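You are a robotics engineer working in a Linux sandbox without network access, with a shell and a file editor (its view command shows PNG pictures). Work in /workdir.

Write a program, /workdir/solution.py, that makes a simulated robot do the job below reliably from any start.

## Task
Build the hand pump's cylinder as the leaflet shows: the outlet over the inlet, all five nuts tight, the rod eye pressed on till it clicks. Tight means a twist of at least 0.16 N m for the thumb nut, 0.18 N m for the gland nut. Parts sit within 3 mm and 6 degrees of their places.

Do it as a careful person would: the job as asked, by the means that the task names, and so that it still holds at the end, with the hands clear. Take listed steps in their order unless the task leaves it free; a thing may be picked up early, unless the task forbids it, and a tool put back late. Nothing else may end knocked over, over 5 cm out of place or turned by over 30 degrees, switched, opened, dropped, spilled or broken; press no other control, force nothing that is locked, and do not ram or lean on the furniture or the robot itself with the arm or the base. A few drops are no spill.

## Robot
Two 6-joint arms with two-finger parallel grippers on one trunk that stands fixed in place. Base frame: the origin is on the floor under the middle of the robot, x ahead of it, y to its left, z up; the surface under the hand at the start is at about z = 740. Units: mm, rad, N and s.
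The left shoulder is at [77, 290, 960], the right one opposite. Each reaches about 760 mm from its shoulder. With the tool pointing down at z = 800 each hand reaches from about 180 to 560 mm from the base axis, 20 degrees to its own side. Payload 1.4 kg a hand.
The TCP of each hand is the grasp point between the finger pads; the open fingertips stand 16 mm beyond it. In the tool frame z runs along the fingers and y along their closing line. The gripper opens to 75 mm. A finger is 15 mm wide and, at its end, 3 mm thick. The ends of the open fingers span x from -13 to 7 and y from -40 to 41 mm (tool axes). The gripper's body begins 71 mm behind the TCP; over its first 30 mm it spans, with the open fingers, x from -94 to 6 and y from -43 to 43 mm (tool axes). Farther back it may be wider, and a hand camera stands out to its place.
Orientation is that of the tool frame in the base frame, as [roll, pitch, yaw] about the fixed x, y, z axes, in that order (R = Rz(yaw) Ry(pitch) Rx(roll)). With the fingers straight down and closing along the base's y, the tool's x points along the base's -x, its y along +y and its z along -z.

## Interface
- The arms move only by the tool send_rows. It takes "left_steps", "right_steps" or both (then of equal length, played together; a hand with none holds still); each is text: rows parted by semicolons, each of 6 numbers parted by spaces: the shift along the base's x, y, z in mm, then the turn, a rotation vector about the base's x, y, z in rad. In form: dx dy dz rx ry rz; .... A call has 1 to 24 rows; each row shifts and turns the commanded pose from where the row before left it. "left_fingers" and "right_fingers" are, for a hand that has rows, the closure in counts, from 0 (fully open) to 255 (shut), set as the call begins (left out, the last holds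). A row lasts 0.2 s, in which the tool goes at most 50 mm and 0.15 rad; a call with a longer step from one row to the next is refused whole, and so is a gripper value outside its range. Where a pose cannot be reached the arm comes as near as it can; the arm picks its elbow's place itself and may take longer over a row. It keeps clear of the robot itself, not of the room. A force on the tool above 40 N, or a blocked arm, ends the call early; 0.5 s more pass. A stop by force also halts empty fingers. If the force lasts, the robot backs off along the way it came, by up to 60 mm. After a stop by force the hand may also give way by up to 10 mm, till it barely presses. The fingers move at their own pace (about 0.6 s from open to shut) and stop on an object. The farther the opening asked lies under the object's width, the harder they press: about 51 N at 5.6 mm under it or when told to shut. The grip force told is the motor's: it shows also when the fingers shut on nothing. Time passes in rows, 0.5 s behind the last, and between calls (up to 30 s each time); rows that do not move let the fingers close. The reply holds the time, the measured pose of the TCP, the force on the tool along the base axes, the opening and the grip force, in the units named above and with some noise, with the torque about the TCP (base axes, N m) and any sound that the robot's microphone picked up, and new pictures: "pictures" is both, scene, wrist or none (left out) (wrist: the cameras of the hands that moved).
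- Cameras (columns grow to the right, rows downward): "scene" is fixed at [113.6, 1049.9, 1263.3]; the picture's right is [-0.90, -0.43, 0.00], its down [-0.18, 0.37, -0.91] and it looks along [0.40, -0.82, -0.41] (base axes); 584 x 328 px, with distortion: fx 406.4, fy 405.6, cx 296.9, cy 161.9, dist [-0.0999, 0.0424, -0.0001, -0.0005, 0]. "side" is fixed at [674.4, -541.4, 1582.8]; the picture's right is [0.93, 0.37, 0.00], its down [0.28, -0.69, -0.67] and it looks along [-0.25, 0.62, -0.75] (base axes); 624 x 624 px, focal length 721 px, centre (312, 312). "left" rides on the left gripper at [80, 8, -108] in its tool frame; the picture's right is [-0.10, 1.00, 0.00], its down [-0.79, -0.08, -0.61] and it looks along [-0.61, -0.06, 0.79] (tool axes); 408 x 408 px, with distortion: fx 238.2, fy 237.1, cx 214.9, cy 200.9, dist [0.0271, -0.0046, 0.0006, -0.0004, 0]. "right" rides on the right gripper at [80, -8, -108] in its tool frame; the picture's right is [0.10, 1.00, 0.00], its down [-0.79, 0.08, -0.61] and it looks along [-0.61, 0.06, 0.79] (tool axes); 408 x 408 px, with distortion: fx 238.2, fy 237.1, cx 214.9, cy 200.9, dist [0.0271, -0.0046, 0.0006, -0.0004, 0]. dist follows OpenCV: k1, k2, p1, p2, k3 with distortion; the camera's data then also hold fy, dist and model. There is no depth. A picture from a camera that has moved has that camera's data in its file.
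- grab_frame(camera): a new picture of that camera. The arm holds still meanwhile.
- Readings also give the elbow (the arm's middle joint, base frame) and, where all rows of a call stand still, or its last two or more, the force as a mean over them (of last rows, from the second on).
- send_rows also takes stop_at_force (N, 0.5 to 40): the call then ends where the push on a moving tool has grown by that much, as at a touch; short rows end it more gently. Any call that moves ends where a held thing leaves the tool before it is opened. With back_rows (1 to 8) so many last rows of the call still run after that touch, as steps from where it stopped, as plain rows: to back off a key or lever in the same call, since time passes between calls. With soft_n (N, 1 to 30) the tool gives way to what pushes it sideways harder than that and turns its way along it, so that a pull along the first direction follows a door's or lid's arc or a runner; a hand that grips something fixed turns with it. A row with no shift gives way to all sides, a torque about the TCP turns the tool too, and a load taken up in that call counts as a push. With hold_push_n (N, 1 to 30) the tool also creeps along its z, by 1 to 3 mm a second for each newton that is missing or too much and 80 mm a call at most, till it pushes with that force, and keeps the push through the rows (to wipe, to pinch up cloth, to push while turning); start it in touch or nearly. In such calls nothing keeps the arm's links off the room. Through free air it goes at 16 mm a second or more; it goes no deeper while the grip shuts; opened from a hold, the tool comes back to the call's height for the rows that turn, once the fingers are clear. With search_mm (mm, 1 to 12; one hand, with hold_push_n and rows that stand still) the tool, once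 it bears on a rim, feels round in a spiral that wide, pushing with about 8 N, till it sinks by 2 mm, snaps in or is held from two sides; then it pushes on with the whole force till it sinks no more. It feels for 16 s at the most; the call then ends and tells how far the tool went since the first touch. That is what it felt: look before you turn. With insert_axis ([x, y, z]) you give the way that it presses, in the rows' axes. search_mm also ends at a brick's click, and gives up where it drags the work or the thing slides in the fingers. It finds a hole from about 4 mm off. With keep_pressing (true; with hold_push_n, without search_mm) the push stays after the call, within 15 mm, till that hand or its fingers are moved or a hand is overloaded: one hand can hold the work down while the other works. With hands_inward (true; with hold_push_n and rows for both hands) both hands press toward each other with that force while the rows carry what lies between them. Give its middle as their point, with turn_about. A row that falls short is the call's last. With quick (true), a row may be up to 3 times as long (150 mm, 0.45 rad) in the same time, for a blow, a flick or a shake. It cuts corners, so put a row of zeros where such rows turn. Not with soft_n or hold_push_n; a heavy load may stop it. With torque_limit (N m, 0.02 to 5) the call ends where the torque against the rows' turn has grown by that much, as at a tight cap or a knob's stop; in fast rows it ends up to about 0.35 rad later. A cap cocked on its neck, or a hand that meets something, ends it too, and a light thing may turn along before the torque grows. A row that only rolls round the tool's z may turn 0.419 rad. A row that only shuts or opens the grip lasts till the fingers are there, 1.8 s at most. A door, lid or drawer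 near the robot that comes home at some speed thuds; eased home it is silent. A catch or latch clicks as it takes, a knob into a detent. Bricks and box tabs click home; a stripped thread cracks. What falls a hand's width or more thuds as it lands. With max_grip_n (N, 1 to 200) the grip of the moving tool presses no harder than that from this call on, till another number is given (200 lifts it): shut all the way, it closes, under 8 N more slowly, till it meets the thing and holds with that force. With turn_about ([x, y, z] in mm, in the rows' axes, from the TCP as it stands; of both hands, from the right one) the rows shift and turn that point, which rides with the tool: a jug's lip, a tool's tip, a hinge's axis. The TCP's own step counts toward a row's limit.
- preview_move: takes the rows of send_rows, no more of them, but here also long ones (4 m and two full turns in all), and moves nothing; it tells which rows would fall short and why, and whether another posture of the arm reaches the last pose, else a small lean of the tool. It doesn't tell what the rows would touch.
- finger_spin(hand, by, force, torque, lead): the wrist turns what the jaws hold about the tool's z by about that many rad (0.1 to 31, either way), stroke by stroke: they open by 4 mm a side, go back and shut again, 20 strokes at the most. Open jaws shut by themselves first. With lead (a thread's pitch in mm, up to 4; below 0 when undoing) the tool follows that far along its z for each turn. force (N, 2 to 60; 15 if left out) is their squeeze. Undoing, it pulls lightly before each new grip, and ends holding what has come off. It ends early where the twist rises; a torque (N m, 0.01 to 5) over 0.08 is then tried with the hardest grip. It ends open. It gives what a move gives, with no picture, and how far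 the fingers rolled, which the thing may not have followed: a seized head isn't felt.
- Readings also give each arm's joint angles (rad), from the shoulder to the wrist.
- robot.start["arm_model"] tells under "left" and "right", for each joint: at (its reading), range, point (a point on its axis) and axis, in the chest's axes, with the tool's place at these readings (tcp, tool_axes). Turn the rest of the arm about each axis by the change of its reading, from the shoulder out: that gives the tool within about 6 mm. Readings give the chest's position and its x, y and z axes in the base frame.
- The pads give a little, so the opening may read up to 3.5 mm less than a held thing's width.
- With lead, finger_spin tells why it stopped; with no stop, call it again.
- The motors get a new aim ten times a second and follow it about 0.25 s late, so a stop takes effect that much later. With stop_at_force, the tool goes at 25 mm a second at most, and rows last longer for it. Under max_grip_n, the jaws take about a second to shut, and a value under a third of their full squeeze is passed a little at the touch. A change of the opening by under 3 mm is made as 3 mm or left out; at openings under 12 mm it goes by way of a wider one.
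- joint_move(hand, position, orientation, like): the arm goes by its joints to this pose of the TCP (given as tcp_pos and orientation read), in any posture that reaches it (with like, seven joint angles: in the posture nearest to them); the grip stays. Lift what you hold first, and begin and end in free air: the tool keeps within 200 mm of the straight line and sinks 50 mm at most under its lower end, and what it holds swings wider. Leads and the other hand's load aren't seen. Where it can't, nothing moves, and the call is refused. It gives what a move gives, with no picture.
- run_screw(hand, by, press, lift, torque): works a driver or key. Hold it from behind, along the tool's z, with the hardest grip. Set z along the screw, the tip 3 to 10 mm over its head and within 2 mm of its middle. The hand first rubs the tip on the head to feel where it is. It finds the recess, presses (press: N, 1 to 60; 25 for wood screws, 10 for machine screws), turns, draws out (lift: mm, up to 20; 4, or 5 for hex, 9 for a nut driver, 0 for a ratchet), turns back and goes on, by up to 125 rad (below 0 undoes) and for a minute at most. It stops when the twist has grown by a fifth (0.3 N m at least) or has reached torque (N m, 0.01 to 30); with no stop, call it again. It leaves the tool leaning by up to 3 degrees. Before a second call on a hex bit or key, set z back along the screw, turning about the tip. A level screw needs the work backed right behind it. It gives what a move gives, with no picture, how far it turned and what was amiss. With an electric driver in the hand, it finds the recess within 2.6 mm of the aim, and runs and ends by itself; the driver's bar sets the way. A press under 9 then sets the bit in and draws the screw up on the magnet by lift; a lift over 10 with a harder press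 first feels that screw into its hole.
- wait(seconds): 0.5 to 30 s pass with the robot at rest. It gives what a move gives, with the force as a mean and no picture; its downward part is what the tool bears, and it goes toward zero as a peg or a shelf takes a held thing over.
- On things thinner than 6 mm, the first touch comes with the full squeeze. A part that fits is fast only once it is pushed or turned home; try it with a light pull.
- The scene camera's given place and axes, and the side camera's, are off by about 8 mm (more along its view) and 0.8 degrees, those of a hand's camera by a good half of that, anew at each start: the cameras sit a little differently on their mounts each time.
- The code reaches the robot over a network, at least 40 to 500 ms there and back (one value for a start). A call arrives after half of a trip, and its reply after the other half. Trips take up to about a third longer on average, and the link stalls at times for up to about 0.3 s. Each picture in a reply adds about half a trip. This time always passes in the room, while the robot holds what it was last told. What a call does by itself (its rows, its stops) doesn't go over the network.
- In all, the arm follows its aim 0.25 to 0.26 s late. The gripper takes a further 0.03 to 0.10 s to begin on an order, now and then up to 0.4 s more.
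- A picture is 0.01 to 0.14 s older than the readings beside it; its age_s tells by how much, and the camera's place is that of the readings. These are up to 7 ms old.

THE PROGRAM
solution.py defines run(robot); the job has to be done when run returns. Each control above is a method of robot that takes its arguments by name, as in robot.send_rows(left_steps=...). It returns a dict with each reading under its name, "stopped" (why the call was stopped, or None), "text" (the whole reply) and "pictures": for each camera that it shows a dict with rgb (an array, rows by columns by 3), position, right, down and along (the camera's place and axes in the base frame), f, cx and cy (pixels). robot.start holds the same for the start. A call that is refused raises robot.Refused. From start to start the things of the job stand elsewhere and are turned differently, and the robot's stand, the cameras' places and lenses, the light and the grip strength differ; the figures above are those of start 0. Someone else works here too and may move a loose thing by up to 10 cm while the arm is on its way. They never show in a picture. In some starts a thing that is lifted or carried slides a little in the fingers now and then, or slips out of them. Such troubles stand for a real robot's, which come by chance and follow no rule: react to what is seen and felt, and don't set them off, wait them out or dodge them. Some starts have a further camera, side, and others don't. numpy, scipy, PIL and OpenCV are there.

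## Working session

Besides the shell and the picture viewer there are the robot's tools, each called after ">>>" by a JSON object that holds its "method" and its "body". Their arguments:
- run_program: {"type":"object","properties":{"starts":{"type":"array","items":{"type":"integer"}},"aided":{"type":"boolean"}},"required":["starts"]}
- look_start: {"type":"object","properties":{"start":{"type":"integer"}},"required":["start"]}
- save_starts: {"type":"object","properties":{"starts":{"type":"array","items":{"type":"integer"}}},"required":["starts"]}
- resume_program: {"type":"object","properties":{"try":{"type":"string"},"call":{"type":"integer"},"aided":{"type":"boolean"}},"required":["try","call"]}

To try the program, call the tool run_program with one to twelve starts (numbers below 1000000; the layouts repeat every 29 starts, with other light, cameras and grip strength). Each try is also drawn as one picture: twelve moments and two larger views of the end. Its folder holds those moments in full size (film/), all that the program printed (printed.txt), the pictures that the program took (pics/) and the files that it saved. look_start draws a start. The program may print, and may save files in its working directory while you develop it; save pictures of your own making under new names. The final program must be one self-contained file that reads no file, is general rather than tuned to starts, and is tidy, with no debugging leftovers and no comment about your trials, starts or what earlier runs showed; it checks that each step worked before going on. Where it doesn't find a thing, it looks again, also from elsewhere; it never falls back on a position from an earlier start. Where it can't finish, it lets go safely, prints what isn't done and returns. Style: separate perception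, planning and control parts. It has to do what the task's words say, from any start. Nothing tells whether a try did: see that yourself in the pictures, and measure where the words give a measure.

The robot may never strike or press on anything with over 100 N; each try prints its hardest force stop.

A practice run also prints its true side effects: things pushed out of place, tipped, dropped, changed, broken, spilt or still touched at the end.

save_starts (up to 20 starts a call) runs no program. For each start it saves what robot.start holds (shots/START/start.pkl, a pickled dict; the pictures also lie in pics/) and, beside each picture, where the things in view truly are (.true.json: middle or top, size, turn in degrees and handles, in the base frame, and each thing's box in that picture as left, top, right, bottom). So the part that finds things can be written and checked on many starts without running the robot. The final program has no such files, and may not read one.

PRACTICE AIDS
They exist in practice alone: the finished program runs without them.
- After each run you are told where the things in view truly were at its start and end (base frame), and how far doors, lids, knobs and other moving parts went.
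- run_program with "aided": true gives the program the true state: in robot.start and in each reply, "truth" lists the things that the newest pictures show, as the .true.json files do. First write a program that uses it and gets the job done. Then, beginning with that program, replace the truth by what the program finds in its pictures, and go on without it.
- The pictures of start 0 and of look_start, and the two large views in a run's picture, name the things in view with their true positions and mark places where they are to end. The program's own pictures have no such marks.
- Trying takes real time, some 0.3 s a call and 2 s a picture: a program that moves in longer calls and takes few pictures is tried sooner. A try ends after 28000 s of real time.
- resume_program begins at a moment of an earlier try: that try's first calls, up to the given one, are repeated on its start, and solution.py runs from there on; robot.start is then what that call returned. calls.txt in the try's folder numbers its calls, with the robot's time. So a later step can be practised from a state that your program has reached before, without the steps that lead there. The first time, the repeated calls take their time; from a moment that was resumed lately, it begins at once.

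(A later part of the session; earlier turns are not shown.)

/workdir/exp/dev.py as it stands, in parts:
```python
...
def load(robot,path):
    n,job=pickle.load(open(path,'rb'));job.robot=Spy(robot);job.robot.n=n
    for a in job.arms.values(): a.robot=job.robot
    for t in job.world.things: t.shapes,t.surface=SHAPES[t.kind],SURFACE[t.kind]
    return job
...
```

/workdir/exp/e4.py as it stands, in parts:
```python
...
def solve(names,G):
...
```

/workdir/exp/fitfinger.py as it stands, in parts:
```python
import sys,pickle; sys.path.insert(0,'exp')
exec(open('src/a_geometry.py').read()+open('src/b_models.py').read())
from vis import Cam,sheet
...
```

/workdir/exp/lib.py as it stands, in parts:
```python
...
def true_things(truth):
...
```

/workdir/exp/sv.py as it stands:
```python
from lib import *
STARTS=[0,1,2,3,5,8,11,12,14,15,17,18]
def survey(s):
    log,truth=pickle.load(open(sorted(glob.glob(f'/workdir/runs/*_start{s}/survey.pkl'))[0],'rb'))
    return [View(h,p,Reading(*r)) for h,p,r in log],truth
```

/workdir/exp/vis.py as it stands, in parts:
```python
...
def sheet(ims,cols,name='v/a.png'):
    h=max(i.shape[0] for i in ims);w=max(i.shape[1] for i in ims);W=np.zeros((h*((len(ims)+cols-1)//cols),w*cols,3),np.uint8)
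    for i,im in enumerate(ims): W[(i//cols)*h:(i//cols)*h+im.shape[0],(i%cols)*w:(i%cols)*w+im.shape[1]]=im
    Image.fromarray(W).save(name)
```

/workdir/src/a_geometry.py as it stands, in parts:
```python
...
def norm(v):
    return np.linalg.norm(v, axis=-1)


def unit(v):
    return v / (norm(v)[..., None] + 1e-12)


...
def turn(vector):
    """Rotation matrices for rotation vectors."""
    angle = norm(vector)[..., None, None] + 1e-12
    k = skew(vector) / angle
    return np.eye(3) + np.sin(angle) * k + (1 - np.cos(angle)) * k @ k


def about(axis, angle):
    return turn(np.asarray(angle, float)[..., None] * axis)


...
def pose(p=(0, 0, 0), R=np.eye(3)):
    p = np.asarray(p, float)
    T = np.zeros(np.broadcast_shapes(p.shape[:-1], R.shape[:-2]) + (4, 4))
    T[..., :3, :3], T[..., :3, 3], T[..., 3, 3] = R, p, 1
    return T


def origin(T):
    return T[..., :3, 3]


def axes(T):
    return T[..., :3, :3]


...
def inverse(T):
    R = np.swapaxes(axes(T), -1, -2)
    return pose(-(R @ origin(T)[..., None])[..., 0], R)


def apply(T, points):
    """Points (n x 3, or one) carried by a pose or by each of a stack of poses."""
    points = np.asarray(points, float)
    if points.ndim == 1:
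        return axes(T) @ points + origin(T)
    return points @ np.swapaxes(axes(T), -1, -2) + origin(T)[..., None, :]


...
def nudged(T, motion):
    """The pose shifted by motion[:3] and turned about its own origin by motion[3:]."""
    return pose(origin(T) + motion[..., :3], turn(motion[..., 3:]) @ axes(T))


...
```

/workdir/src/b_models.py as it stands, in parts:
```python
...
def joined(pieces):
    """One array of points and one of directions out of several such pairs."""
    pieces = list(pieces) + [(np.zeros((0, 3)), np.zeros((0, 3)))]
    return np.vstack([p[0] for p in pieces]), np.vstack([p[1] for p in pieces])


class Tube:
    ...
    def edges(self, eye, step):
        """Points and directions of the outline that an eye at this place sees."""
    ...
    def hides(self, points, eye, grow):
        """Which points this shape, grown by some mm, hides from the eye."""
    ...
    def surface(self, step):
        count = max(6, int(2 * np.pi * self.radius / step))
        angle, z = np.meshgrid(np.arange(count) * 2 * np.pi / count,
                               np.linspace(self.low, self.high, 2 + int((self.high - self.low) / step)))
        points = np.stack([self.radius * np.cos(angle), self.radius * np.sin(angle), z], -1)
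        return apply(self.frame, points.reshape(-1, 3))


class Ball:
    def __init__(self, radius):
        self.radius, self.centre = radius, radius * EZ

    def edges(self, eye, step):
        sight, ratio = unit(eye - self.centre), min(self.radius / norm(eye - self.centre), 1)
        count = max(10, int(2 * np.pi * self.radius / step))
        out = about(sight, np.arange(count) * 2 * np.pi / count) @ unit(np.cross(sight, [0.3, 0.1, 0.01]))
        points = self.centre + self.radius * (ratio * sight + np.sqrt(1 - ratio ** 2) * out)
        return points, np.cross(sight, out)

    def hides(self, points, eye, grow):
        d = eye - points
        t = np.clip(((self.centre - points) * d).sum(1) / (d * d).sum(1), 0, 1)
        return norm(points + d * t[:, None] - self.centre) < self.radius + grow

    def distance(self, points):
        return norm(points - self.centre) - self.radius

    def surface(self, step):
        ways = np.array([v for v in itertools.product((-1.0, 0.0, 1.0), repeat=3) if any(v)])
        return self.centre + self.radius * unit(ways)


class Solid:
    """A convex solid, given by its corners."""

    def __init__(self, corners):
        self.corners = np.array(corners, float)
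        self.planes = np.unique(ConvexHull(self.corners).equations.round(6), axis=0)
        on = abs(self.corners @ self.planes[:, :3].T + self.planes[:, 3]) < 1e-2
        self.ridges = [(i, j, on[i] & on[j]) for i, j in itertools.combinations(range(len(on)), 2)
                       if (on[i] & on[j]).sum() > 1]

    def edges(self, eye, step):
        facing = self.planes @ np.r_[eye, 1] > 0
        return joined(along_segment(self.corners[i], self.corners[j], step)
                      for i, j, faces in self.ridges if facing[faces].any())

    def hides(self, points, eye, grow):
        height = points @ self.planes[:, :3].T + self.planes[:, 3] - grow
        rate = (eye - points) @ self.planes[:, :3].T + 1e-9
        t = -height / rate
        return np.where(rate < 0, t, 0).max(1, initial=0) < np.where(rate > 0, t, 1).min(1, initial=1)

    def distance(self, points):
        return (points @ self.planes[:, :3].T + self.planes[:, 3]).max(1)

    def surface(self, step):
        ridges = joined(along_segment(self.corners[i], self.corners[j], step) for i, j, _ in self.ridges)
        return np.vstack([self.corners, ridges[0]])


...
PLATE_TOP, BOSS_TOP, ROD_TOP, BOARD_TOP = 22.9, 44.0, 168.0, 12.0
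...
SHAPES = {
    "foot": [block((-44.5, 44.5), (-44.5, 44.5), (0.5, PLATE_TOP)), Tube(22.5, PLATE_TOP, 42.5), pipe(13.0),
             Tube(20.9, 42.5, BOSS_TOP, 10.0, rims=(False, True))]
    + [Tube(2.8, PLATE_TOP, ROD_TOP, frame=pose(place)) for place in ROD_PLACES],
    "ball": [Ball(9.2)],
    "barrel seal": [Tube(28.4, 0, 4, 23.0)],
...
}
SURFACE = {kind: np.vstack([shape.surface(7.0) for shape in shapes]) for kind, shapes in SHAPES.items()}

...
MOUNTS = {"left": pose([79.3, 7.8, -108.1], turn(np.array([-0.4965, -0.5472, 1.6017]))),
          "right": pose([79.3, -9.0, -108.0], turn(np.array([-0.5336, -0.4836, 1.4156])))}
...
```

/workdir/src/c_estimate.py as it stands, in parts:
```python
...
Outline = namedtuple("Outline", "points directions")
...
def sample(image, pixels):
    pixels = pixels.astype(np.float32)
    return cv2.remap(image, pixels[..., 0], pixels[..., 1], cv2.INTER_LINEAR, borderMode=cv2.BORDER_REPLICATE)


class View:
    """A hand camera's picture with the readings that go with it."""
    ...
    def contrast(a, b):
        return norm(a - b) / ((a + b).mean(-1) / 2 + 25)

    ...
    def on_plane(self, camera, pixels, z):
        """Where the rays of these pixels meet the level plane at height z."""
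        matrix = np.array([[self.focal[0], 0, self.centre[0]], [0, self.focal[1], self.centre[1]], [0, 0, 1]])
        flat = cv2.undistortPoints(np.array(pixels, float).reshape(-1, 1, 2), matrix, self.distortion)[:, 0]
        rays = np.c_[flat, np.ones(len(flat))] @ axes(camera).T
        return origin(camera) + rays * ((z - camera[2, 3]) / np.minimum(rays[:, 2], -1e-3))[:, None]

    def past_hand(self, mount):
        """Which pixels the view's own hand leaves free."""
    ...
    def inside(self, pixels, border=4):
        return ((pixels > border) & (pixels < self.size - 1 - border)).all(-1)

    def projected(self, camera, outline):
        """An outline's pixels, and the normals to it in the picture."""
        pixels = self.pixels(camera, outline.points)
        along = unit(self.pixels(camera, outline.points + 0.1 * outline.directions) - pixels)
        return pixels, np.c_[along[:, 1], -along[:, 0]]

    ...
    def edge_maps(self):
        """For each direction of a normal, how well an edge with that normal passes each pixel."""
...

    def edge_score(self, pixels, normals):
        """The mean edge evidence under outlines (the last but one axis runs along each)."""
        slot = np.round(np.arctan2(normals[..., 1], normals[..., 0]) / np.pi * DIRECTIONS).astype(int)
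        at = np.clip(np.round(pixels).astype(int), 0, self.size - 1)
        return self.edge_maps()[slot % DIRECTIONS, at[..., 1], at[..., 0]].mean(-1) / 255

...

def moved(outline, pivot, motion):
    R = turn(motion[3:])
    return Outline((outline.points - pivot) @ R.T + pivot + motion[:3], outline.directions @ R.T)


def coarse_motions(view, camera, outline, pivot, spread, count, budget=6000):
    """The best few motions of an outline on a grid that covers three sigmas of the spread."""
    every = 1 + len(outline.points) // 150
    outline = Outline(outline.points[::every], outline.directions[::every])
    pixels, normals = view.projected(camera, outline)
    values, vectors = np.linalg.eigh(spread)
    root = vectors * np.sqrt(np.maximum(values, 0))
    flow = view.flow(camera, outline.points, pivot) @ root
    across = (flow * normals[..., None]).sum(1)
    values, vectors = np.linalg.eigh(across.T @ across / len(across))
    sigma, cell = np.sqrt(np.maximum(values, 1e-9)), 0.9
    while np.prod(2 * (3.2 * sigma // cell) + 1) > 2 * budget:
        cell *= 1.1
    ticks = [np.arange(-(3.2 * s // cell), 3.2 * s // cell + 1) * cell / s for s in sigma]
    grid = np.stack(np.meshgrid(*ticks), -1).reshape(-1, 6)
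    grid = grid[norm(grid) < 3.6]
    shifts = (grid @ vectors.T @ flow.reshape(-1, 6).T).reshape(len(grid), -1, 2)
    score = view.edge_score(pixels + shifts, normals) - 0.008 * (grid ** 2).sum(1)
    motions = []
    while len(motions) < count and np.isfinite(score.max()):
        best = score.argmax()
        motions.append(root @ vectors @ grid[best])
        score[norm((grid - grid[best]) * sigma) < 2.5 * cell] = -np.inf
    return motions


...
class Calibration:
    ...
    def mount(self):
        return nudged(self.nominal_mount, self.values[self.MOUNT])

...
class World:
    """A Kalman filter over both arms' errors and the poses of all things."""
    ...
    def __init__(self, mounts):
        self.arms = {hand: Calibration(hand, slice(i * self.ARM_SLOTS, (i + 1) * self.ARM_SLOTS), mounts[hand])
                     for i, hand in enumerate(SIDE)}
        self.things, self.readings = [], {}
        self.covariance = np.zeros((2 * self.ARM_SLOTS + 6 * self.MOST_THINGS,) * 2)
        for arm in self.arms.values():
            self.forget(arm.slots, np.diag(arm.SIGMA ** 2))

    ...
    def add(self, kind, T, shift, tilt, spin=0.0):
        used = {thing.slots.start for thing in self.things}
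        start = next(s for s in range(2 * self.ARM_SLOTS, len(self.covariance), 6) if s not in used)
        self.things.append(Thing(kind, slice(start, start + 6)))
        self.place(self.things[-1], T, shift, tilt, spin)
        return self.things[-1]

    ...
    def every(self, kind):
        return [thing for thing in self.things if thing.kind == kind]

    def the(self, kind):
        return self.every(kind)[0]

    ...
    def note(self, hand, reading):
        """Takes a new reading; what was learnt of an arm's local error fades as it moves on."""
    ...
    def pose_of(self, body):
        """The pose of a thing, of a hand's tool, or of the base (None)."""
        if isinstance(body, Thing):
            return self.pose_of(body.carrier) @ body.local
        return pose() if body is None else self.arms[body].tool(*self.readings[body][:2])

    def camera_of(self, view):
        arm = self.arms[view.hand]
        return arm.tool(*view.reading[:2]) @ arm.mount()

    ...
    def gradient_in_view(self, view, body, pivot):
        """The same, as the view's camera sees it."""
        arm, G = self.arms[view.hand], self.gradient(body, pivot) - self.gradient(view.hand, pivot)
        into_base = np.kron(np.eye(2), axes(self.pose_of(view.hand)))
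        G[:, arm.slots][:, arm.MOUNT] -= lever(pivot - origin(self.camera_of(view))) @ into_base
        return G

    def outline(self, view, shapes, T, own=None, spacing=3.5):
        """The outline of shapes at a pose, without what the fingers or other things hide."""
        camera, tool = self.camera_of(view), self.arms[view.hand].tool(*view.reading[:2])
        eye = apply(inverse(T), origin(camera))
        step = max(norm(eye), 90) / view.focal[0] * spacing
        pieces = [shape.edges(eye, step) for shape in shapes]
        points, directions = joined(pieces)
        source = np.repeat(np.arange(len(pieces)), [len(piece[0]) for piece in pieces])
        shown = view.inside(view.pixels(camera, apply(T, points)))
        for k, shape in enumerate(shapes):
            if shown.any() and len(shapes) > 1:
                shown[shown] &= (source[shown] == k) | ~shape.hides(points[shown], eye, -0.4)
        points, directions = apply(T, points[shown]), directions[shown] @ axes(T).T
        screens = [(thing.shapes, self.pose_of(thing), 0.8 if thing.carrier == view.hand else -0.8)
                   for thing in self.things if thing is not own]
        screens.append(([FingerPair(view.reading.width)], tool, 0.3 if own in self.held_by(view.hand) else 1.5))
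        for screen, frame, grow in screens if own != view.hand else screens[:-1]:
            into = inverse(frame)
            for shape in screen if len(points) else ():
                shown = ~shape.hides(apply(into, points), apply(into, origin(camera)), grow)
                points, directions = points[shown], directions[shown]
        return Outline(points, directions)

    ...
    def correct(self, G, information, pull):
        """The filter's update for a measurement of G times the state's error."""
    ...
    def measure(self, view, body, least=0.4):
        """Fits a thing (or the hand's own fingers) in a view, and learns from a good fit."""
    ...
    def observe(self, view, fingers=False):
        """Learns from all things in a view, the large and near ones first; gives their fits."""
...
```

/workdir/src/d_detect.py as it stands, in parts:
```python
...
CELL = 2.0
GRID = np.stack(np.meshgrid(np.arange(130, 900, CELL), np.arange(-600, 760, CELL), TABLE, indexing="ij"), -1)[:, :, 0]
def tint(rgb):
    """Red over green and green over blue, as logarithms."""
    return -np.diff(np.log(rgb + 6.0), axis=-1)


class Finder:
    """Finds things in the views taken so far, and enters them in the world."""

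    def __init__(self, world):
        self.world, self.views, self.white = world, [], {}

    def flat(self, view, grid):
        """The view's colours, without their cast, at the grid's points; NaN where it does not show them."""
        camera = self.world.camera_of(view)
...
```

View /workdir/v/a.png

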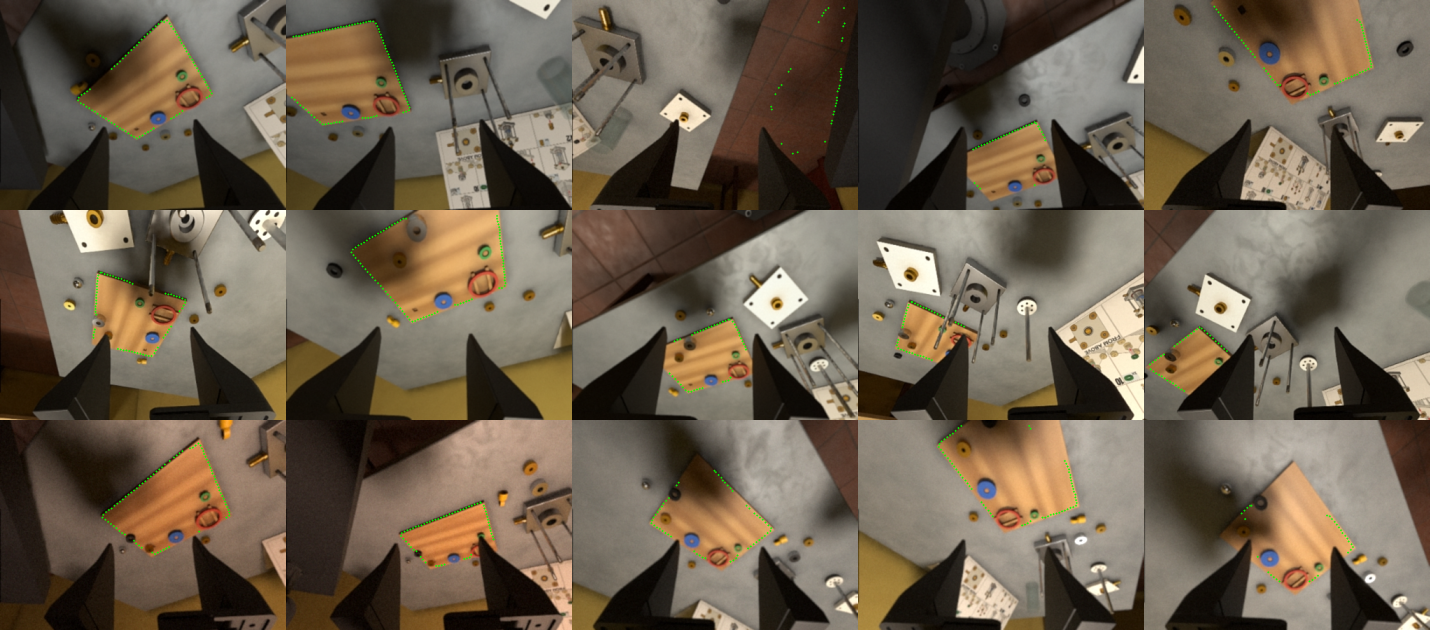

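```bash
cd /workdir; python3 - <<'EOF'
p='src/c_estimate.py';s=open(p).read()
old=s[s.index("    def outline(self, view"):s.index("        screens = [(thing.shapes")]
new='''    def outline(self, view, shapes, T, own=None, spacing=3.5):
        """The outline of shapes at a pose, without what the fingers or other things hide."""
        camera, tool = self.camera_of(view), self.arms[view.hand].tool(*view.reading[:2])
        points, directions = bare_outline(view, camera, shapes, T, spacing)
        shown = view.inside(view.pixels(camera, points))
        points, directions = points[shown], directions[shown]
'''
s=s.replace(old,new)
s=s.replace('''def moved(outline''','''def bare_outline(view, camera, shapes, T, spacing):
    """The outline of shapes at a pose with nothing else in the way, a point every so many pixels."""
    eye = apply(inverse(T), origin(camera))
    pieces = [shape.edges(eye, max(norm(eye), 90) / view.focal[0] * spacing) for shape in shapes]
    points, directions = joined(pieces)
    source = np.repeat(np.arange(len(pieces)), [len(piece[0]) for piece in pieces])
    shown = np.ones(len(points), bool)
    for k, shape in enumerate(shapes if len(shapes) > 1 else ()):
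        shown &= (source == k) | ~shape.hides(points, eye, -0.4)
    return Outline(apply(T, points[shown]), directions[shown] @ axes(T).T)


def moved(outline''')
open(p,'w').write(s)

p='src/d_detect.py';s=open(p).read()
head=s[:s.index("class Finder:")]
open(p,'w').write(head+'''def cell_of(points):
    index = np.round((np.asarray(points)[..., :2] - GRID[0, 0, :2]) / CELL).astype(int)
    return tuple(np.moveaxis(np.clip(index, 0, np.array(GRID.shape[:2]) - 1), -1, 0))


def square(half, step):
    ticks = np.arange(-half, half + 0.1, step)
    return np.array([(x, y, 0) for x in ticks for y in ticks])


def largest_patch(mask):
    labels, count = ndimage.label(mask)
    return labels == 1 + np.bincount(labels.ravel())[1:].argmax() if count else mask


def middle_value(layers):
    """The median over the first axis, leaving out NaN; 0 where nothing else is left."""
    ordered, count = np.sort(layers, 0), np.isfinite(layers).sum(0, keepdims=True)
    pair = [np.take_along_axis(ordered, np.maximum(k, 0), 0)[0] for k in ((count - 1) // 2, count // 2)]
    return np.nan_to_num((pair[0] + pair[1]) / 2)


class Sight:
    """A view made ready for a search: its camera, its true colours, and the pixels still unexplained."""

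    def __init__(self, world, view, white):
        self.view, self.camera, self.colours = view, world.camera_of(view), view.smooth / np.float32(white)
        self.past_hand = view.past_hand(world.arms[view.hand].mount())
        free = self.past_hand.astype(np.uint8)
        solids = [(apply(world.pose_of(thing), shape.surface(8.0)), shape.opaque and thing.kind != "board")
                  for thing in world.things for shape in thing.shapes]
        for points, filled in solids + [(solid.surface(30.0), True) for solid in world.fixtures]:
            ahead = (points - origin(self.camera)) @ self.camera[:3, 2] > 30
            if filled and ahead.sum() > 2:
                cv2.fillConvexPoly(free, cv2.convexHull(view.pixels(self.camera, points[ahead]).astype(np.int32)), 0)
        for thing in world.every("board") + world.every("barrel"):
            at = view.pixels(self.camera, bare_outline(view, self.camera, thing.shapes, world.pose_of(thing), 1).points)
            free[tuple(at[view.inside(at)].round().astype(int).T[::-1])] = 0
        self.free = ndimage.binary_erosion(free, iterations=3)

    def distance_to(self, point):
        """How far the camera is from a point; infinite if the picture does not show it."""
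        pixel, offset = self.view.pixels(self.camera, point), point - origin(self.camera)
        shown = self.view.inside(pixel, 10) and self.past_hand[int(pixel[1]), int(pixel[0])]
        return norm(offset) if shown and offset @ self.camera[:3, 2] > 30 else np.inf

    def from_above(self, image, mask, height=0.0):
        """An image's values on the grid; NaN outside the mask and where the sight is too flat."""
        pixels = self.view.pixels(self.camera, GRID + height * EZ)
        shown = sample(mask.astype(np.float32), pixels) > 0.99
        values = sample(image, pixels)
        values[~shown | (norm(GRID - origin(self.camera)) > 2.4 * (self.camera[2, 3] - TABLE))] = np.nan
        return values

    def edge_density(self):
        return cv2.GaussianBlur(self.view.edge_maps().max(0) * self.free / np.float32(255), (0, 0), 3)

    def evidence(self, shapes, poses):
        """For like-turned poses near each other, the sum and the count of their outline's edge evidence."""
        middle = poses[len(poses) // 2]
        outline = bare_outline(self.view, self.camera, shapes, middle, 3.5)
        outline = Outline(*(rows[::1 + len(rows) // 90] for rows in outline))
        pixels = self.view.pixels(self.camera, outline.points + (origin(poses) - origin(middle))[:, None])
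        at = np.clip(np.round(pixels).astype(int), 0, self.view.size - 1)
        free = self.free[at[..., 1], at[..., 0]]
        return (self.view.edge_evidence(pixels, self.view.projected(self.camera, outline)[1]) * free).sum(1), free.sum(1)

    def wood_rim(self):
        """The pixels at which the largest wood-coloured patch on the table borders on something else."""
        free = self.past_hand.copy()
        places = self.view.on_plane(self.camera, np.argwhere(free)[:, ::-1], TABLE)
        free[free] = (abs(places[:, :2] - [500, 0]) < [370, 620]).all(1)
        colours = cv2.GaussianBlur(self.colours, (0, 0), 1.0)
        wood = free & (norm((tint(colours) - [0.34, 0.42]) / [0.14, 0.22]) < 1) & (colours[..., 0] > 45)
        patch = largest_patch(ndimage.binary_opening(wood, iterations=3))
        if not patch.any() or np.percentile(colours[patch, 0], 70) < 1.2 * np.percentile(colours[free, 2], 70):
            return np.zeros((0, 2))
        rim = cv2.findContours(patch.astype(np.uint8), cv2.RETR_EXTERNAL, cv2.CHAIN_APPROX_NONE)[0][0][:, 0]
        hull, inner = cv2.convexHull(rim), ndimage.binary_erosion(free, iterations=3)
        return np.array([p for p in rim[::4].astype(float) if inner[int(p[1]), int(p[0])]
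                         and cv2.pointPolygonTest(hull, tuple(p), True) < 2.5]).reshape(-1, 2)


def nearest_sights(sights, point, count):
    ranked = sorted(sights, key=lambda sight: sight.distance_to(point))[:count]
    return [sight for sight in ranked if sight.distance_to(point) < 750]


def scan(sights, shapes, poses):
    """The best of like-turned poses by the edges under its outline in all sights, and its score."""
    total, count = np.sum([sight.evidence(shapes, poses) for sight in sights], 0)
    score = total / (count + 25)
    return score.max(), poses[score.argmax()]


class Finder:
    """Finds things in views, and enters them in the world."""

    def __init__(self, world):
        self.world, self.white = world, dict.fromkeys(SIDE, 1.0)

    def sights(self, views):
        return [Sight(self.world, view, self.white[view.hand]) for view in views]

    def review(self, views, things):
        """Learns from earlier views of these things; gives their fits."""
        present, fits = dict(self.world.readings), []
        for view in views:
            self.world.note(view.hand, view.reading)
            fits += [self.world.measure(view, thing) for thing in things]
        for hand, reading in present.items():
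            self.world.note(hand, reading)
        return [fit for fit in fits if fit]

    def balance(self, views):
        """Takes each camera's colour cast from the grey table."""
        for hand in SIDE:
            sights = [Sight(self.world, view, 1.0) for view in views if view.hand == hand]
            colours = np.vstack([sight.from_above(sight.colours, sight.past_hand)[110:290:4, 100:500:4].reshape(-1, 3)
                                 for sight in sights])
            colours = colours[colours.min(1) > 25]
            for _ in range(3):
                off = norm(tint(colours) - np.median(tint(colours), 0))
                colours = colours[off <= np.percentile(off, 70)]
            self.white[hand] = colours.mean(0) / colours.mean()

    def find_board(self, views):
        """Finds the board by its colour; this also brings the arms' errors down to a few mm."""
        world, seen = self.world, []
        for sight in self.sights(views):
            rim = sight.wood_rim()
            if len(rim) > 30:
                points = sight.view.on_plane(sight.camera, rim, TABLE + BOARD_TOP)[:, :2].astype(np.float32)
                seen.append((abs(cv2.contourArea(points) / (230 * 190) - 1), sight.view, rim, cv2.minAreaRect(points)))
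        seen = sorted((one for one in seen if one[0] < 0.5 and max(one[3][1]) < 280), key=lambda one: one[0])
        if {view.hand for _, view, _, _ in seen} != set(SIDE):
            return
        centre, sides, angle = seen[0][3]
        start = pose([*centre, TABLE], about(EZ, np.radians(angle + 90 * (sides[0] < sides[1]))))
        board, present = world.add("board", start, [40, 40, 0.3], 0.001, 0.2), dict(world.readings)
        for _, view, rim, _ in seen:
            world.note(view.hand, view.reading)
            T, camera = world.pose_of(board), world.camera_of(view)
            G, blur = world.gradient_in_view(view, board, origin(T)), np.diag([3.0, 3, 5, 0.02, 0.02, 0.015]) ** 2
            root = np.linalg.cholesky(G @ world.covariance @ G.T + blur)

            def misfit(x):
                points = view.on_plane(inverse(nudged(T, root @ x)) @ camera, rim, BOARD_TOP)
                return np.r_[(abs(points[:, :2]) - [115, 95]).max(1) / 4, x / 2]

            fit = least_squares(misfit, np.zeros(6), loss="soft_l1")
            if np.median(abs(fit.fun)) < 0.7 and norm(fit.x) < 5:
                J = fit.jac[:-6] @ np.linalg.inv(root)
                information = np.linalg.solve(np.eye(6) + J.T @ J @ blur, J.T @ J)
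                world.correct(G, information, information @ root @ fit.x)
        world.readings = present
        self.review(views, [board])
''')
p='src/c_estimate.py';s=open(p).read()
s=s.replace('''    def edge_score(self, pixels, normals):
        """The mean edge evidence under outlines (the last but one axis runs along each)."""''','''    def edge_evidence(self, pixels, normals):
        """From 0 to 1, how well an edge with each normal passes each pixel."""''').replace("at[..., 0]].mean(-1) / 255","at[..., 0]] / 255").replace("view.edge_score(pixels + shifts, normals)","view.edge_evidence(pixels + shifts, normals).mean(1)")
s=s.replace("        self.things, self.readings = [], {}\n","        self.things, self.readings = [], {}\n        self.fixtures = []  # solids in the base frame that must not be touched\n")
open(p,'w').write(s)
p='src/b_models.py';s=open(p).read()
s=s.replace("class Ball:\n","class Ball:\n    opaque = True\n\n").replace('''given by its corners."""

''','''given by its corners."""

    opaque = True

''')
open(p,'w').write(s)
EOF
cat > exp/d1.py <<'EOF'
from sv import *
ims=[]
for s in STARTS:
    V,truth=survey(s);t0=time.time();W=World(MOUNTS);F=Finder(W)
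    for v in V: W.observe(v,True)
    F.balance(V);F.find_board(V);b=W.the('board');TT={k:T for k,T,t in true_things(truth)}
    off=origin(b.local)-origin(TT['board']);out=f'{s} board {off[:2].round()} t={time.time()-t0:.0f} '
    S=F.sights(V);busy=middle_value(np.array([x.from_above(x.edge_density(),x.past_hand,15) for x in S]))
    for kind,yaws in (('foot',18),('head',18),('piston',1),('barrel',1)):
        S=F.sights(V);res=[];t0=time.time()
        for c in GRID[12::24,12::24].reshape(-1,3):
            if kind!='barrel' and busy[cell_of(c+square(24,4))].max()<.2: continue
            ss=nearest_sights(S,c,4)
            if not ss: continue
            res.append(max((scan(ss,SHAPES[kind],pose(c+square(24,3),about(EZ,y))) for y in np.arange(yaws)*np.pi/36),key=lambda r:r[0]))
        res.sort(key=lambda r:-r[0]);d=[norm(origin(T)[:2]-origin(TT[kind])[:2]-off[:2]) for _,T in res]
        good=max([r for r,e in zip(res,d) if e<15],key=lambda r:r[0],default=(0,None));bad=max([r[0] for r,e in zip(res,d) if e>15])
        out+=f'| {kind} {good[0]:.2f}/{bad:.2f} n={len(res)} t={time.time()-t0:.0f} '
        if good[1] is not None: th=W.add(kind,good[1],[3,3,.3],.002,.04*(yaws>1));out+='q=%.2f '%np.median([f.quality for f in F.review(V,[th])])
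    print(out,flush=True);pickle.dump((W,F.white),open(f'/tmp/w{s}.pkl','wb'))
    S=F.sights(V);busy=middle_value(np.array([x.from_above(x.edge_density(),x.past_hand,12) for x in S]))
    ims.append(np.dstack([(busy*600).clip(0,255).astype(np.uint8)[::-1,::-1]]*3))
sheet([cv2.resize(i,None,fx=.7,fy=.7,interpolation=cv2.INTER_AREA) for i in ims],3)
EOF
python3 exp/d1.py
```

```text
0 board [-3.  0.] t=4 | foot 0.66/0.34 n=255 t=54 q=0.78 | head 0.71/0.33 n=256 t=37 q=0.79 | piston 0.69/0.40 n=255 t=2 q=0.87 | barrel 0.38/0.32 n=410 t=2 q=0.45 
1 board [-1.  1.] t=3 | foot 0.68/0.32 n=291 t=64 q=0.69 | head 0.78/0.29 n=291 t=45 q=0.75 | piston 0.76/0.39 n=291 t=2 q=0.84 | barrel 0.37/0.32 n=420 t=2 q=0.35 
2 board [-0. -8.] t=3 | foot 0.59/0.33 n=258 t=62 q=0.76 | head 0.70/0.35 n=258 t=44 q=0.79 | piston 0.26/0.36 n=258 t=2 q=0.85 | barrel 0.34/0.32 n=409 t=3 q=0.52 
3 board [4. 3.] t=4 | foot 0.62/0.42 n=293 t=68 q=0.73 | head 0.69/0.37 n=293 t=47 q=0.76 | piston 0.71/0.41 n=293 t=2 q=0.86 | barrel 0.41/0.35 n=421 t=3 q=0.59 
5 board [-3. -8.] t=3 | foot 0.64/0.32 n=272 t=61 q=0.76 | head 0.66/0.37 n=272 t=41 q=0.81 | piston 0.74/0.37 n=272 t=2 q=0.85 | barrel 0.33/0.32 n=414 t=3 q=0.44 
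Still running in the background as job /tmp/bash_jobs.1000/59e14eab6780 (pid 1830).
```

View /workdir/v/a.png

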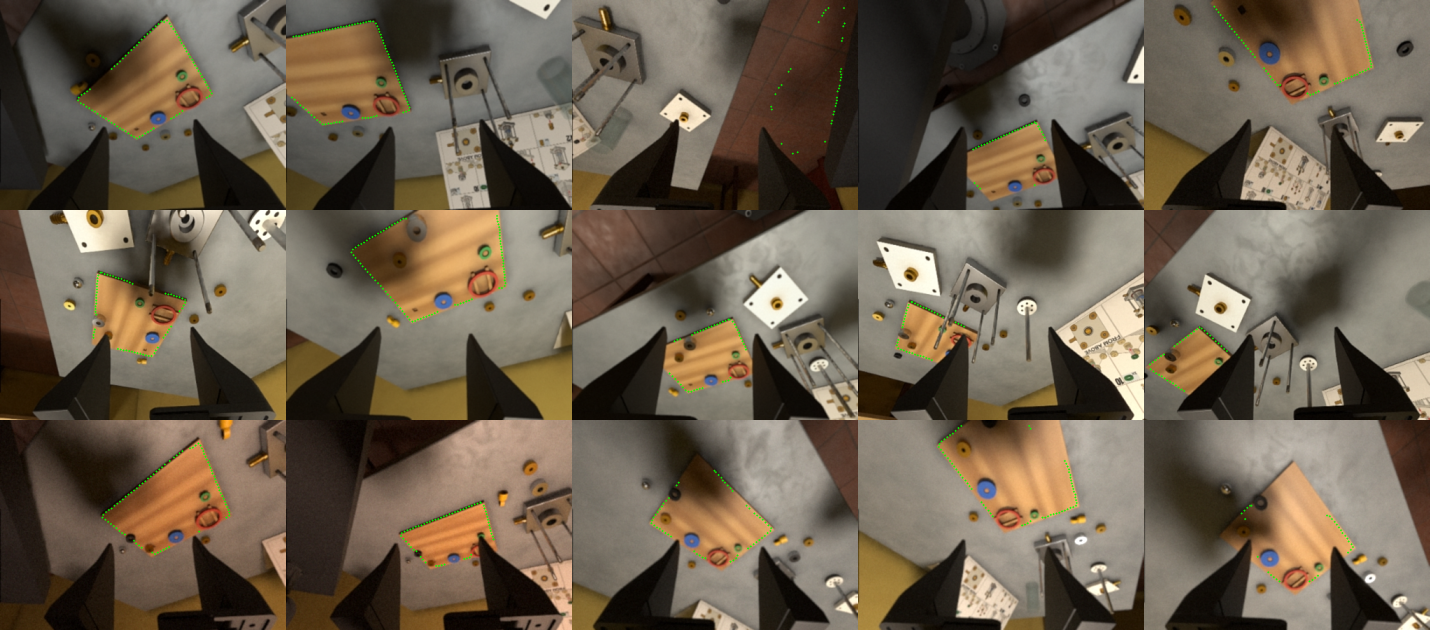

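```bash
cd /workdir; kill -- -$(cat /tmp/bash_jobs.1000/59e14eab6780/pid); python3 - <<'EOF'
p='src/d_detect.py';s=open(p).read()
s=s.replace('''        self.free = ndimage.binary_erosion(free, iterations=3)
''','''        self.free = ndimage.binary_erosion(free, iterations=3)
        self.clutter = cv2.GaussianBlur(view.edge_maps().max(0) * self.free / np.float32(255), (0, 0), 5)
''')
old=s[s.index("    def edge_density"):s.index("    def evidence")];s=s.replace(old,'''    def contrasts(self):
        """How much the picture changes round each pixel, beyond its grain."""
        fine, coarse = (cv2.GaussianBlur(self.colours, (0, 0), sigma) for sigma in (1.0, 3.0))
        return cv2.GaussianBlur(np.minimum(View.contrast(fine, coarse), 0.2) * self.free, (0, 0), 3)

''')
old=s[s.index("        at = np.clip(np.round(pixels).astype(int), 0, self.view.size"):s.index("    def wood_rim")]
s=s.replace(old,'''        at = tuple(np.moveaxis(np.clip(np.round(pixels).astype(int), 0, self.view.size - 1), -1, 0)[::-1])
        evidence = self.view.edge_evidence(pixels, self.view.projected(self.camera, outline)[1])
        return ((evidence - 0.4 * self.clutter[at]) * self.free[at]).sum(1), self.free[at].sum(1)

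''')
s+='''
    def map_table(self, views):
        """Finds how far the grey top extends, and the bright leaflet that stands on it."""
        layers = np.array([sight.from_above(sight.colours, sight.past_hand) for sight in self.sights(views)])
        picture = cv2.GaussianBlur(middle_value(layers), (0, 0), 1.5)
        level, grey = picture.mean(-1), norm(tint(picture)) < 0.2
        level /= np.median(level[grey & (level > 25)])
        top = grey & (level > 0.25)
        top[cell_of(apply(self.world.the("board").local, square(120, 1.0) * [1, 0.85, 1]))] = True
        top = ndimage.binary_fill_holes(largest_patch(ndimage.binary_opening(top, iterations=3)))
        self.world.table_room = CELL * ndimage.distance_transform_edt(top)
        bright = (level > 1.3) & (norm(tint(picture) - 0.07) < 0.2)
        for thing in self.world.things:
            bright &= norm(GRID - origin(thing.local)) > 0.85 * np.ptp(thing.surface[:, :2], axis=0).max()
        step = np.stack([ndimage.gaussian_filter(np.log(level + 0.1), 2.0, order) for order in ((1, 0), (0, 1))], -1)
        rim = bright & ndimage.binary_dilation(~bright & grey & (level > 0.4), iterations=2) & (norm(step) > 0.025)
        points, normals, best = GRID[rim], np.c_[unit(step[rim]), np.zeros(rim.sum())], (0, None)
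        for R in about(EZ, np.radians(np.arange(-80, 81.0))):
            local = points[normals @ R[:, 0] > 0.95] @ R
            lined = abs(local[:, None, 0] - np.arange(300, 950, 2.0)) < 3
            if lined.sum(0).max() > best[0]:
                best = lined.sum(0).max(), R, local[lined[:, lined.sum(0).argmax()]]
        self.dbg = picture, rim, best[0]
        if best[0] > 40:
            _, R, edge = best
            front, (first, last) = edge[:, 0].mean(), np.percentile(edge[:, 1], [2, 98])
            self.world.fixtures = [Solid([R @ [front + x, y, TABLE + z] for x, z in LEAFLET_SECTION
                                          for y in (first - 12, max(last, first + LEAFLET_WIDTH) + 12)])]

    def find_large(self, views, kind):
        """Finds a large part that stands upright: first what is round its axis, then its turn."""
        sights, world, shapes = self.sights(views), self.world, SHAPES[kind]
        round_shapes = [shape for shape in shapes if isinstance(shape, Tube) and not origin(shape.frame).any()]
        tiles = [(place, nearest_sights(sights, place, 4)) for place in GRID[12::24, 12::24].reshape(-1, 3)
                 if world.table_room[cell_of(place + square(24, 24))].max() > 10]
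        found = [scan(near, round_shapes, pose(place + square(24, 2))) + (near,) for place, near in tiles if near]
        found.sort(key=lambda one: -one[0])
        if len(round_shapes) < len(shapes):
            found = [scan(near, shapes, pose(origin(T) + square(6, 2), about(EZ, yaw))) + (near,)
                     for _, T, near in found[:6] for yaw in np.radians(np.arange(0, 90, 4))]
        self.dbg = found
        return max(found, key=lambda one: one[0])
'''
open(p,'w').write(s)
p='src/b_models.py';s=open(p).read()
s=s.replace('SURFACE = {kind','LEAFLET_WIDTH, LEAFLET_SECTION = 420.0, ((-6, 0), (92, 270), (200, 0))\nSURFACE = {kind')
open(p,'w').write(s)
EOF
cat > exp/d1.py <<'EOF'
from sv import *
def one(s):
    V,truth=survey(s);t0=time.time();W=World(MOUNTS);F=Finder(W)
    for v in V: W.observe(v,True)
    F.balance(V);F.find_board(V);b=W.the('board');TT={k:T for k,T,t in true_things(truth)};F.map_table(V)
    off=origin(b.local)-origin(TT['board']);out=f'{s} board {off[:2].round()} t={time.time()-t0:.0f} leaf {F.dbg[2]} '
    for kind in ('foot','head','piston','barrel'):
        if kind=='barrel': F.map_table(V);pic,rim,n=F.dbg
        t0=time.time();F.find_large(V,kind);res=F.dbg;d=[norm(origin(r[1])[:2]-origin(TT[kind])[:2]-off[:2]) for r in res]
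        good=max([r for r,e in zip(res,d) if e<15],key=lambda r:r[0],default=(0,None));bad=max([r[0] for r,e in zip(res,d) if e>15])
        out+=f'| {kind} {good[0]:.2f}/{bad:.2f} t={time.time()-t0:.0f} '
        if good[1] is not None: th=W.add(kind,good[1],[3,3,.3],.002,.04*(kind in 'foot head'));out+='q=%.2f '%np.median([f.quality for f in F.review(V,[th])])
    print(out,flush=True);pickle.dump((W,F.white),open(f'/tmp/w{s}.pkl','wb'))
    S=F.sights(V);busy=middle_value(np.array([x.from_above(x.contrasts(),x.past_hand,12) for x in S]))
    im=pic*.6;im[...,1]+=busy*1500;im[W.table_room<10]*=.3;im[rim]=255,0,0;im=im.clip(0,255).astype(np.uint8)
    for f in W.fixtures: im[cell_of(f.surface(2))]=0,100,255
    return cv2.resize(im[::-1,::-1],None,fx=.75,fy=.75,interpolation=cv2.INTER_AREA)
if __name__=='__main__':
    import multiprocessing as mp;cv2.setNumThreads(1)
    sheet(mp.Pool(2).map(one,STARTS,1),3)
EOF
OMP_NUM_THREADS=1 python3 exp/d1.py
```

```text
1 board [-1.  1.] t=5 leaf 235 | foot 0.48/0.11 t=5 q=0.70 | head 0.55/0.10 t=3 q=0.75 | piston 0.54/0.25 t=4 q=0.83 | barrel 0.30/0.36 t=4 q=0.36 
0 board [-3.  0.] t=5 leaf 178 | foot 0.48/0.09 t=6 q=0.78 | head 0.52/0.11 t=3 q=0.79 | piston 0.52/0.28 t=4 q=0.87 | barrel 0.32/0.15 t=4 q=0.46 
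2 board [-0. -8.] t=4 leaf 101 | foot 0.49/0.09 t=5 q=0.76 | head 0.57/0.12 t=3 q=0.79 | piston 0.21/0.13 t=4 q=0.82 | barrel 0.33/0.15 t=3 q=0.47 
3 board [4. 3.] t=4 leaf 209 | foot 0.46/0.10 t=6 q=0.73 | head 0.54/0.14 t=3 q=0.76 | piston 0.53/0.23 t=5 q=0.86 | barrel 0.33/0.22 t=4 q=0.59 
5 board [-3. -8.] t=4 leaf 86 | foot 0.45/0.10 t=5 q=0.75 | head 0.50/0.14 t=3 q=0.81 | piston 0.55/0.18 t=4 q=0.85 | barrel 0.26/0.18 t=4 q=0.44 
8 board [6. 2.] t=4 leaf 198 | foot 0.44/0.18 t=6 q=0.77 | head 0.46/0.12 t=3 q=0.76 | piston 0.43/0.29 t=4 q=0.89 | barrel 0.28/0.38 t=4 q=0.39 
11 board [ 4. -5.] t=4 leaf 110 | foot 0.45/0.09 t=6 q=0.73 | head 0.57/0.17 t=3 q=0.73 | piston 0.47/0.21 t=4 q=0.83 | barrel 0.38/0.16 t=4 q=0.55 
12 board [-3.  3.] t=4 leaf 316 | foot 0.44/0.11 t=5 q=0.77 | head 0.54/0.12 t=3 q=0.77 | piston 0.43/0.30 t=4 q=0.73 | barrel 0.23/0.24 t=4 q=0.36 
14 board [-8.  5.] t=4 leaf 216 | foot 0.41/0.13 t=6 q=0.77 | head 0.54/0.09 t=3 q=0.78 | piston 0.49/0.26 t=4 q=0.82 | barrel 0.32/0.35 t=4 q=0.44 
15 board [ 1. -4.] t=4 leaf 157 | foot 0.46/0.12 t=5 q=0.68 | head 0.44/0.13 t=3 q=0.56 | piston 0.51/0.26 t=4 q=0.81 | barrel 0.29/0.36 t=4 q=0.33 
17 board [ 1. -0.] t=4 leaf 238 | foot 0.48/0.10 t=5 q=0.77 | head 0.52/0.15 t=3 q=0.80 | piston 0.46/0.24 t=4 q=0.83 | barrel 0.31/0.30 t=4 q=0.56 
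18 board [-4. -2.] t=4 leaf 200 | foot 0.48/0.10 t=6 q=0.77 | head 0.44/0.09 t=3 q=0.75 | piston 0.50/0.26 t=4 q=0.86 | barrel 0.20/0.20 t=4 q=0.40 
```

View /workdir/v/a.png

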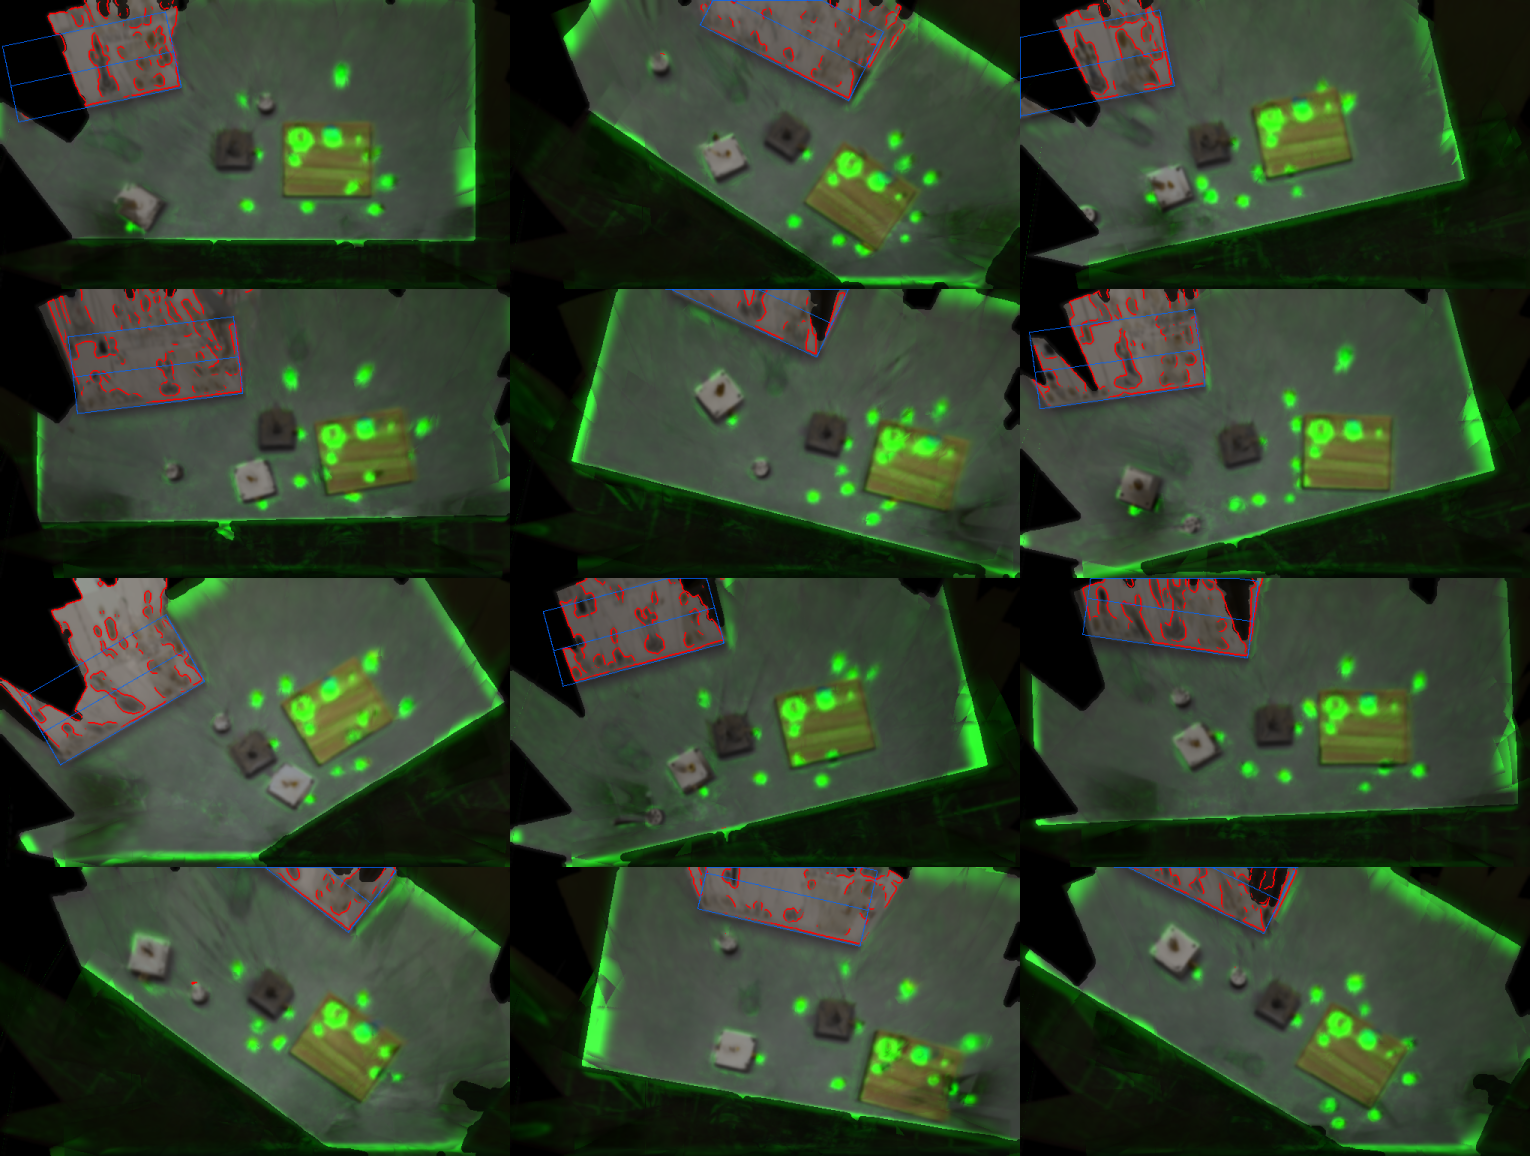

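```bash
cd /workdir; python3 - <<'EOF'
p='src/d_detect.py';s=open(p).read()
s=s.replace('''    def wood_rim(self):''','''    def colour_of(self, kind, T):
        """The tint of what lies at a pose, and its brightness against what is round it."""
        centre = SURFACE[kind].mean(0)
        inside, outside = (sample(self.colours, self.view.pixels(self.camera, points)[None])[0] for points in (
            apply(T, centre + (0.9 if kind == "barrel seal" else 0.75) * (SURFACE[kind] - centre)),
            apply(T, centre) + about(EZ, np.arange(20)) @ EX * (np.ptp(SURFACE[kind], axis=0).max() / 2 + 14)))
        return np.r_[np.median(tint(inside), 0), np.log((np.median(inside.max(1)) + 6) / (np.median(outside.max(1)) + 6))]

    def wood_rim(self):''')
open(p,'w').write(s)
EOF
cat > exp/d2.py <<'EOF'
from sv import *
from collections import defaultdict
D=defaultdict(list)
for s in STARTS:
    V,truth=survey(s);W,white=pickle.load(open(f'/tmp/w{s}.pkl','rb'));F=Finder(W);F.white=white;S=F.sights(V);TT=true_things(truth)
    A=np.array([origin(T)[:2] for k,T,t in TT if W.every(k)]);B=np.array([origin(W.the(k).local)[:2] for k,T,t in TT if W.every(k)]);M=cv2.estimateAffinePartial2D(A,B,method=cv2.LMEDS)[0]
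    for k,T,t in TT:
        if k in('board','foot','head','piston'): continue
        kk='ball' if k=='eye' else k;T=pose([*(M@np.r_[t['centre'][:2],1]),t['centre'][2]-SURFACE[kk][:,2].max()/2])
        D[k].append(np.median([x.colour_of(kk,T) for x in nearest_sights(S,origin(T),4)],0))
for k,v in D.items(): v=np.array(v);print(k,len(v),v.min(0),np.median(v,0),v.max(0))
EOF
python3 exp/d2.py
```

```text
ball 12 [ 0.04  0.05 -0.51] [ 0.07  0.09 -0.39] [ 0.13  0.27 -0.17]
barrel seal 12 [ 0.77  0.19 -0.18] [ 0.82  0.22 -0.01] [0.85 0.28 0.05]
barrel 12 [-0.05 -0.   -0.21] [-0.05  0.02 -0.16] [-0.02  0.05 -0.05]
disc 12 [-0.42 -0.56 -0.03] [-0.39 -0.54  0.04] [-0.36 -0.53  0.06]
gland seal 12 [-0.51  0.5  -0.53] [-0.44  0.57 -0.36] [-0.31  0.7  -0.26]
buffer 12 [ 0.03  0.01 -1.47] [ 0.04  0.05 -1.13] [ 0.14  0.19 -0.86]
thumb nut 48 [ 0.17  0.67 -0.45] [ 0.29  1.01 -0.05] [0.42 1.39 0.46]
gland nut 12 [ 0.02 -0.01 -0.6 ] [ 0.09  0.12 -0.29] [0.15 0.43 0.3 ]
eye 12 [0.26 0.95 0.01] [0.28 1.27 0.19] [0.31 1.65 0.37]
```

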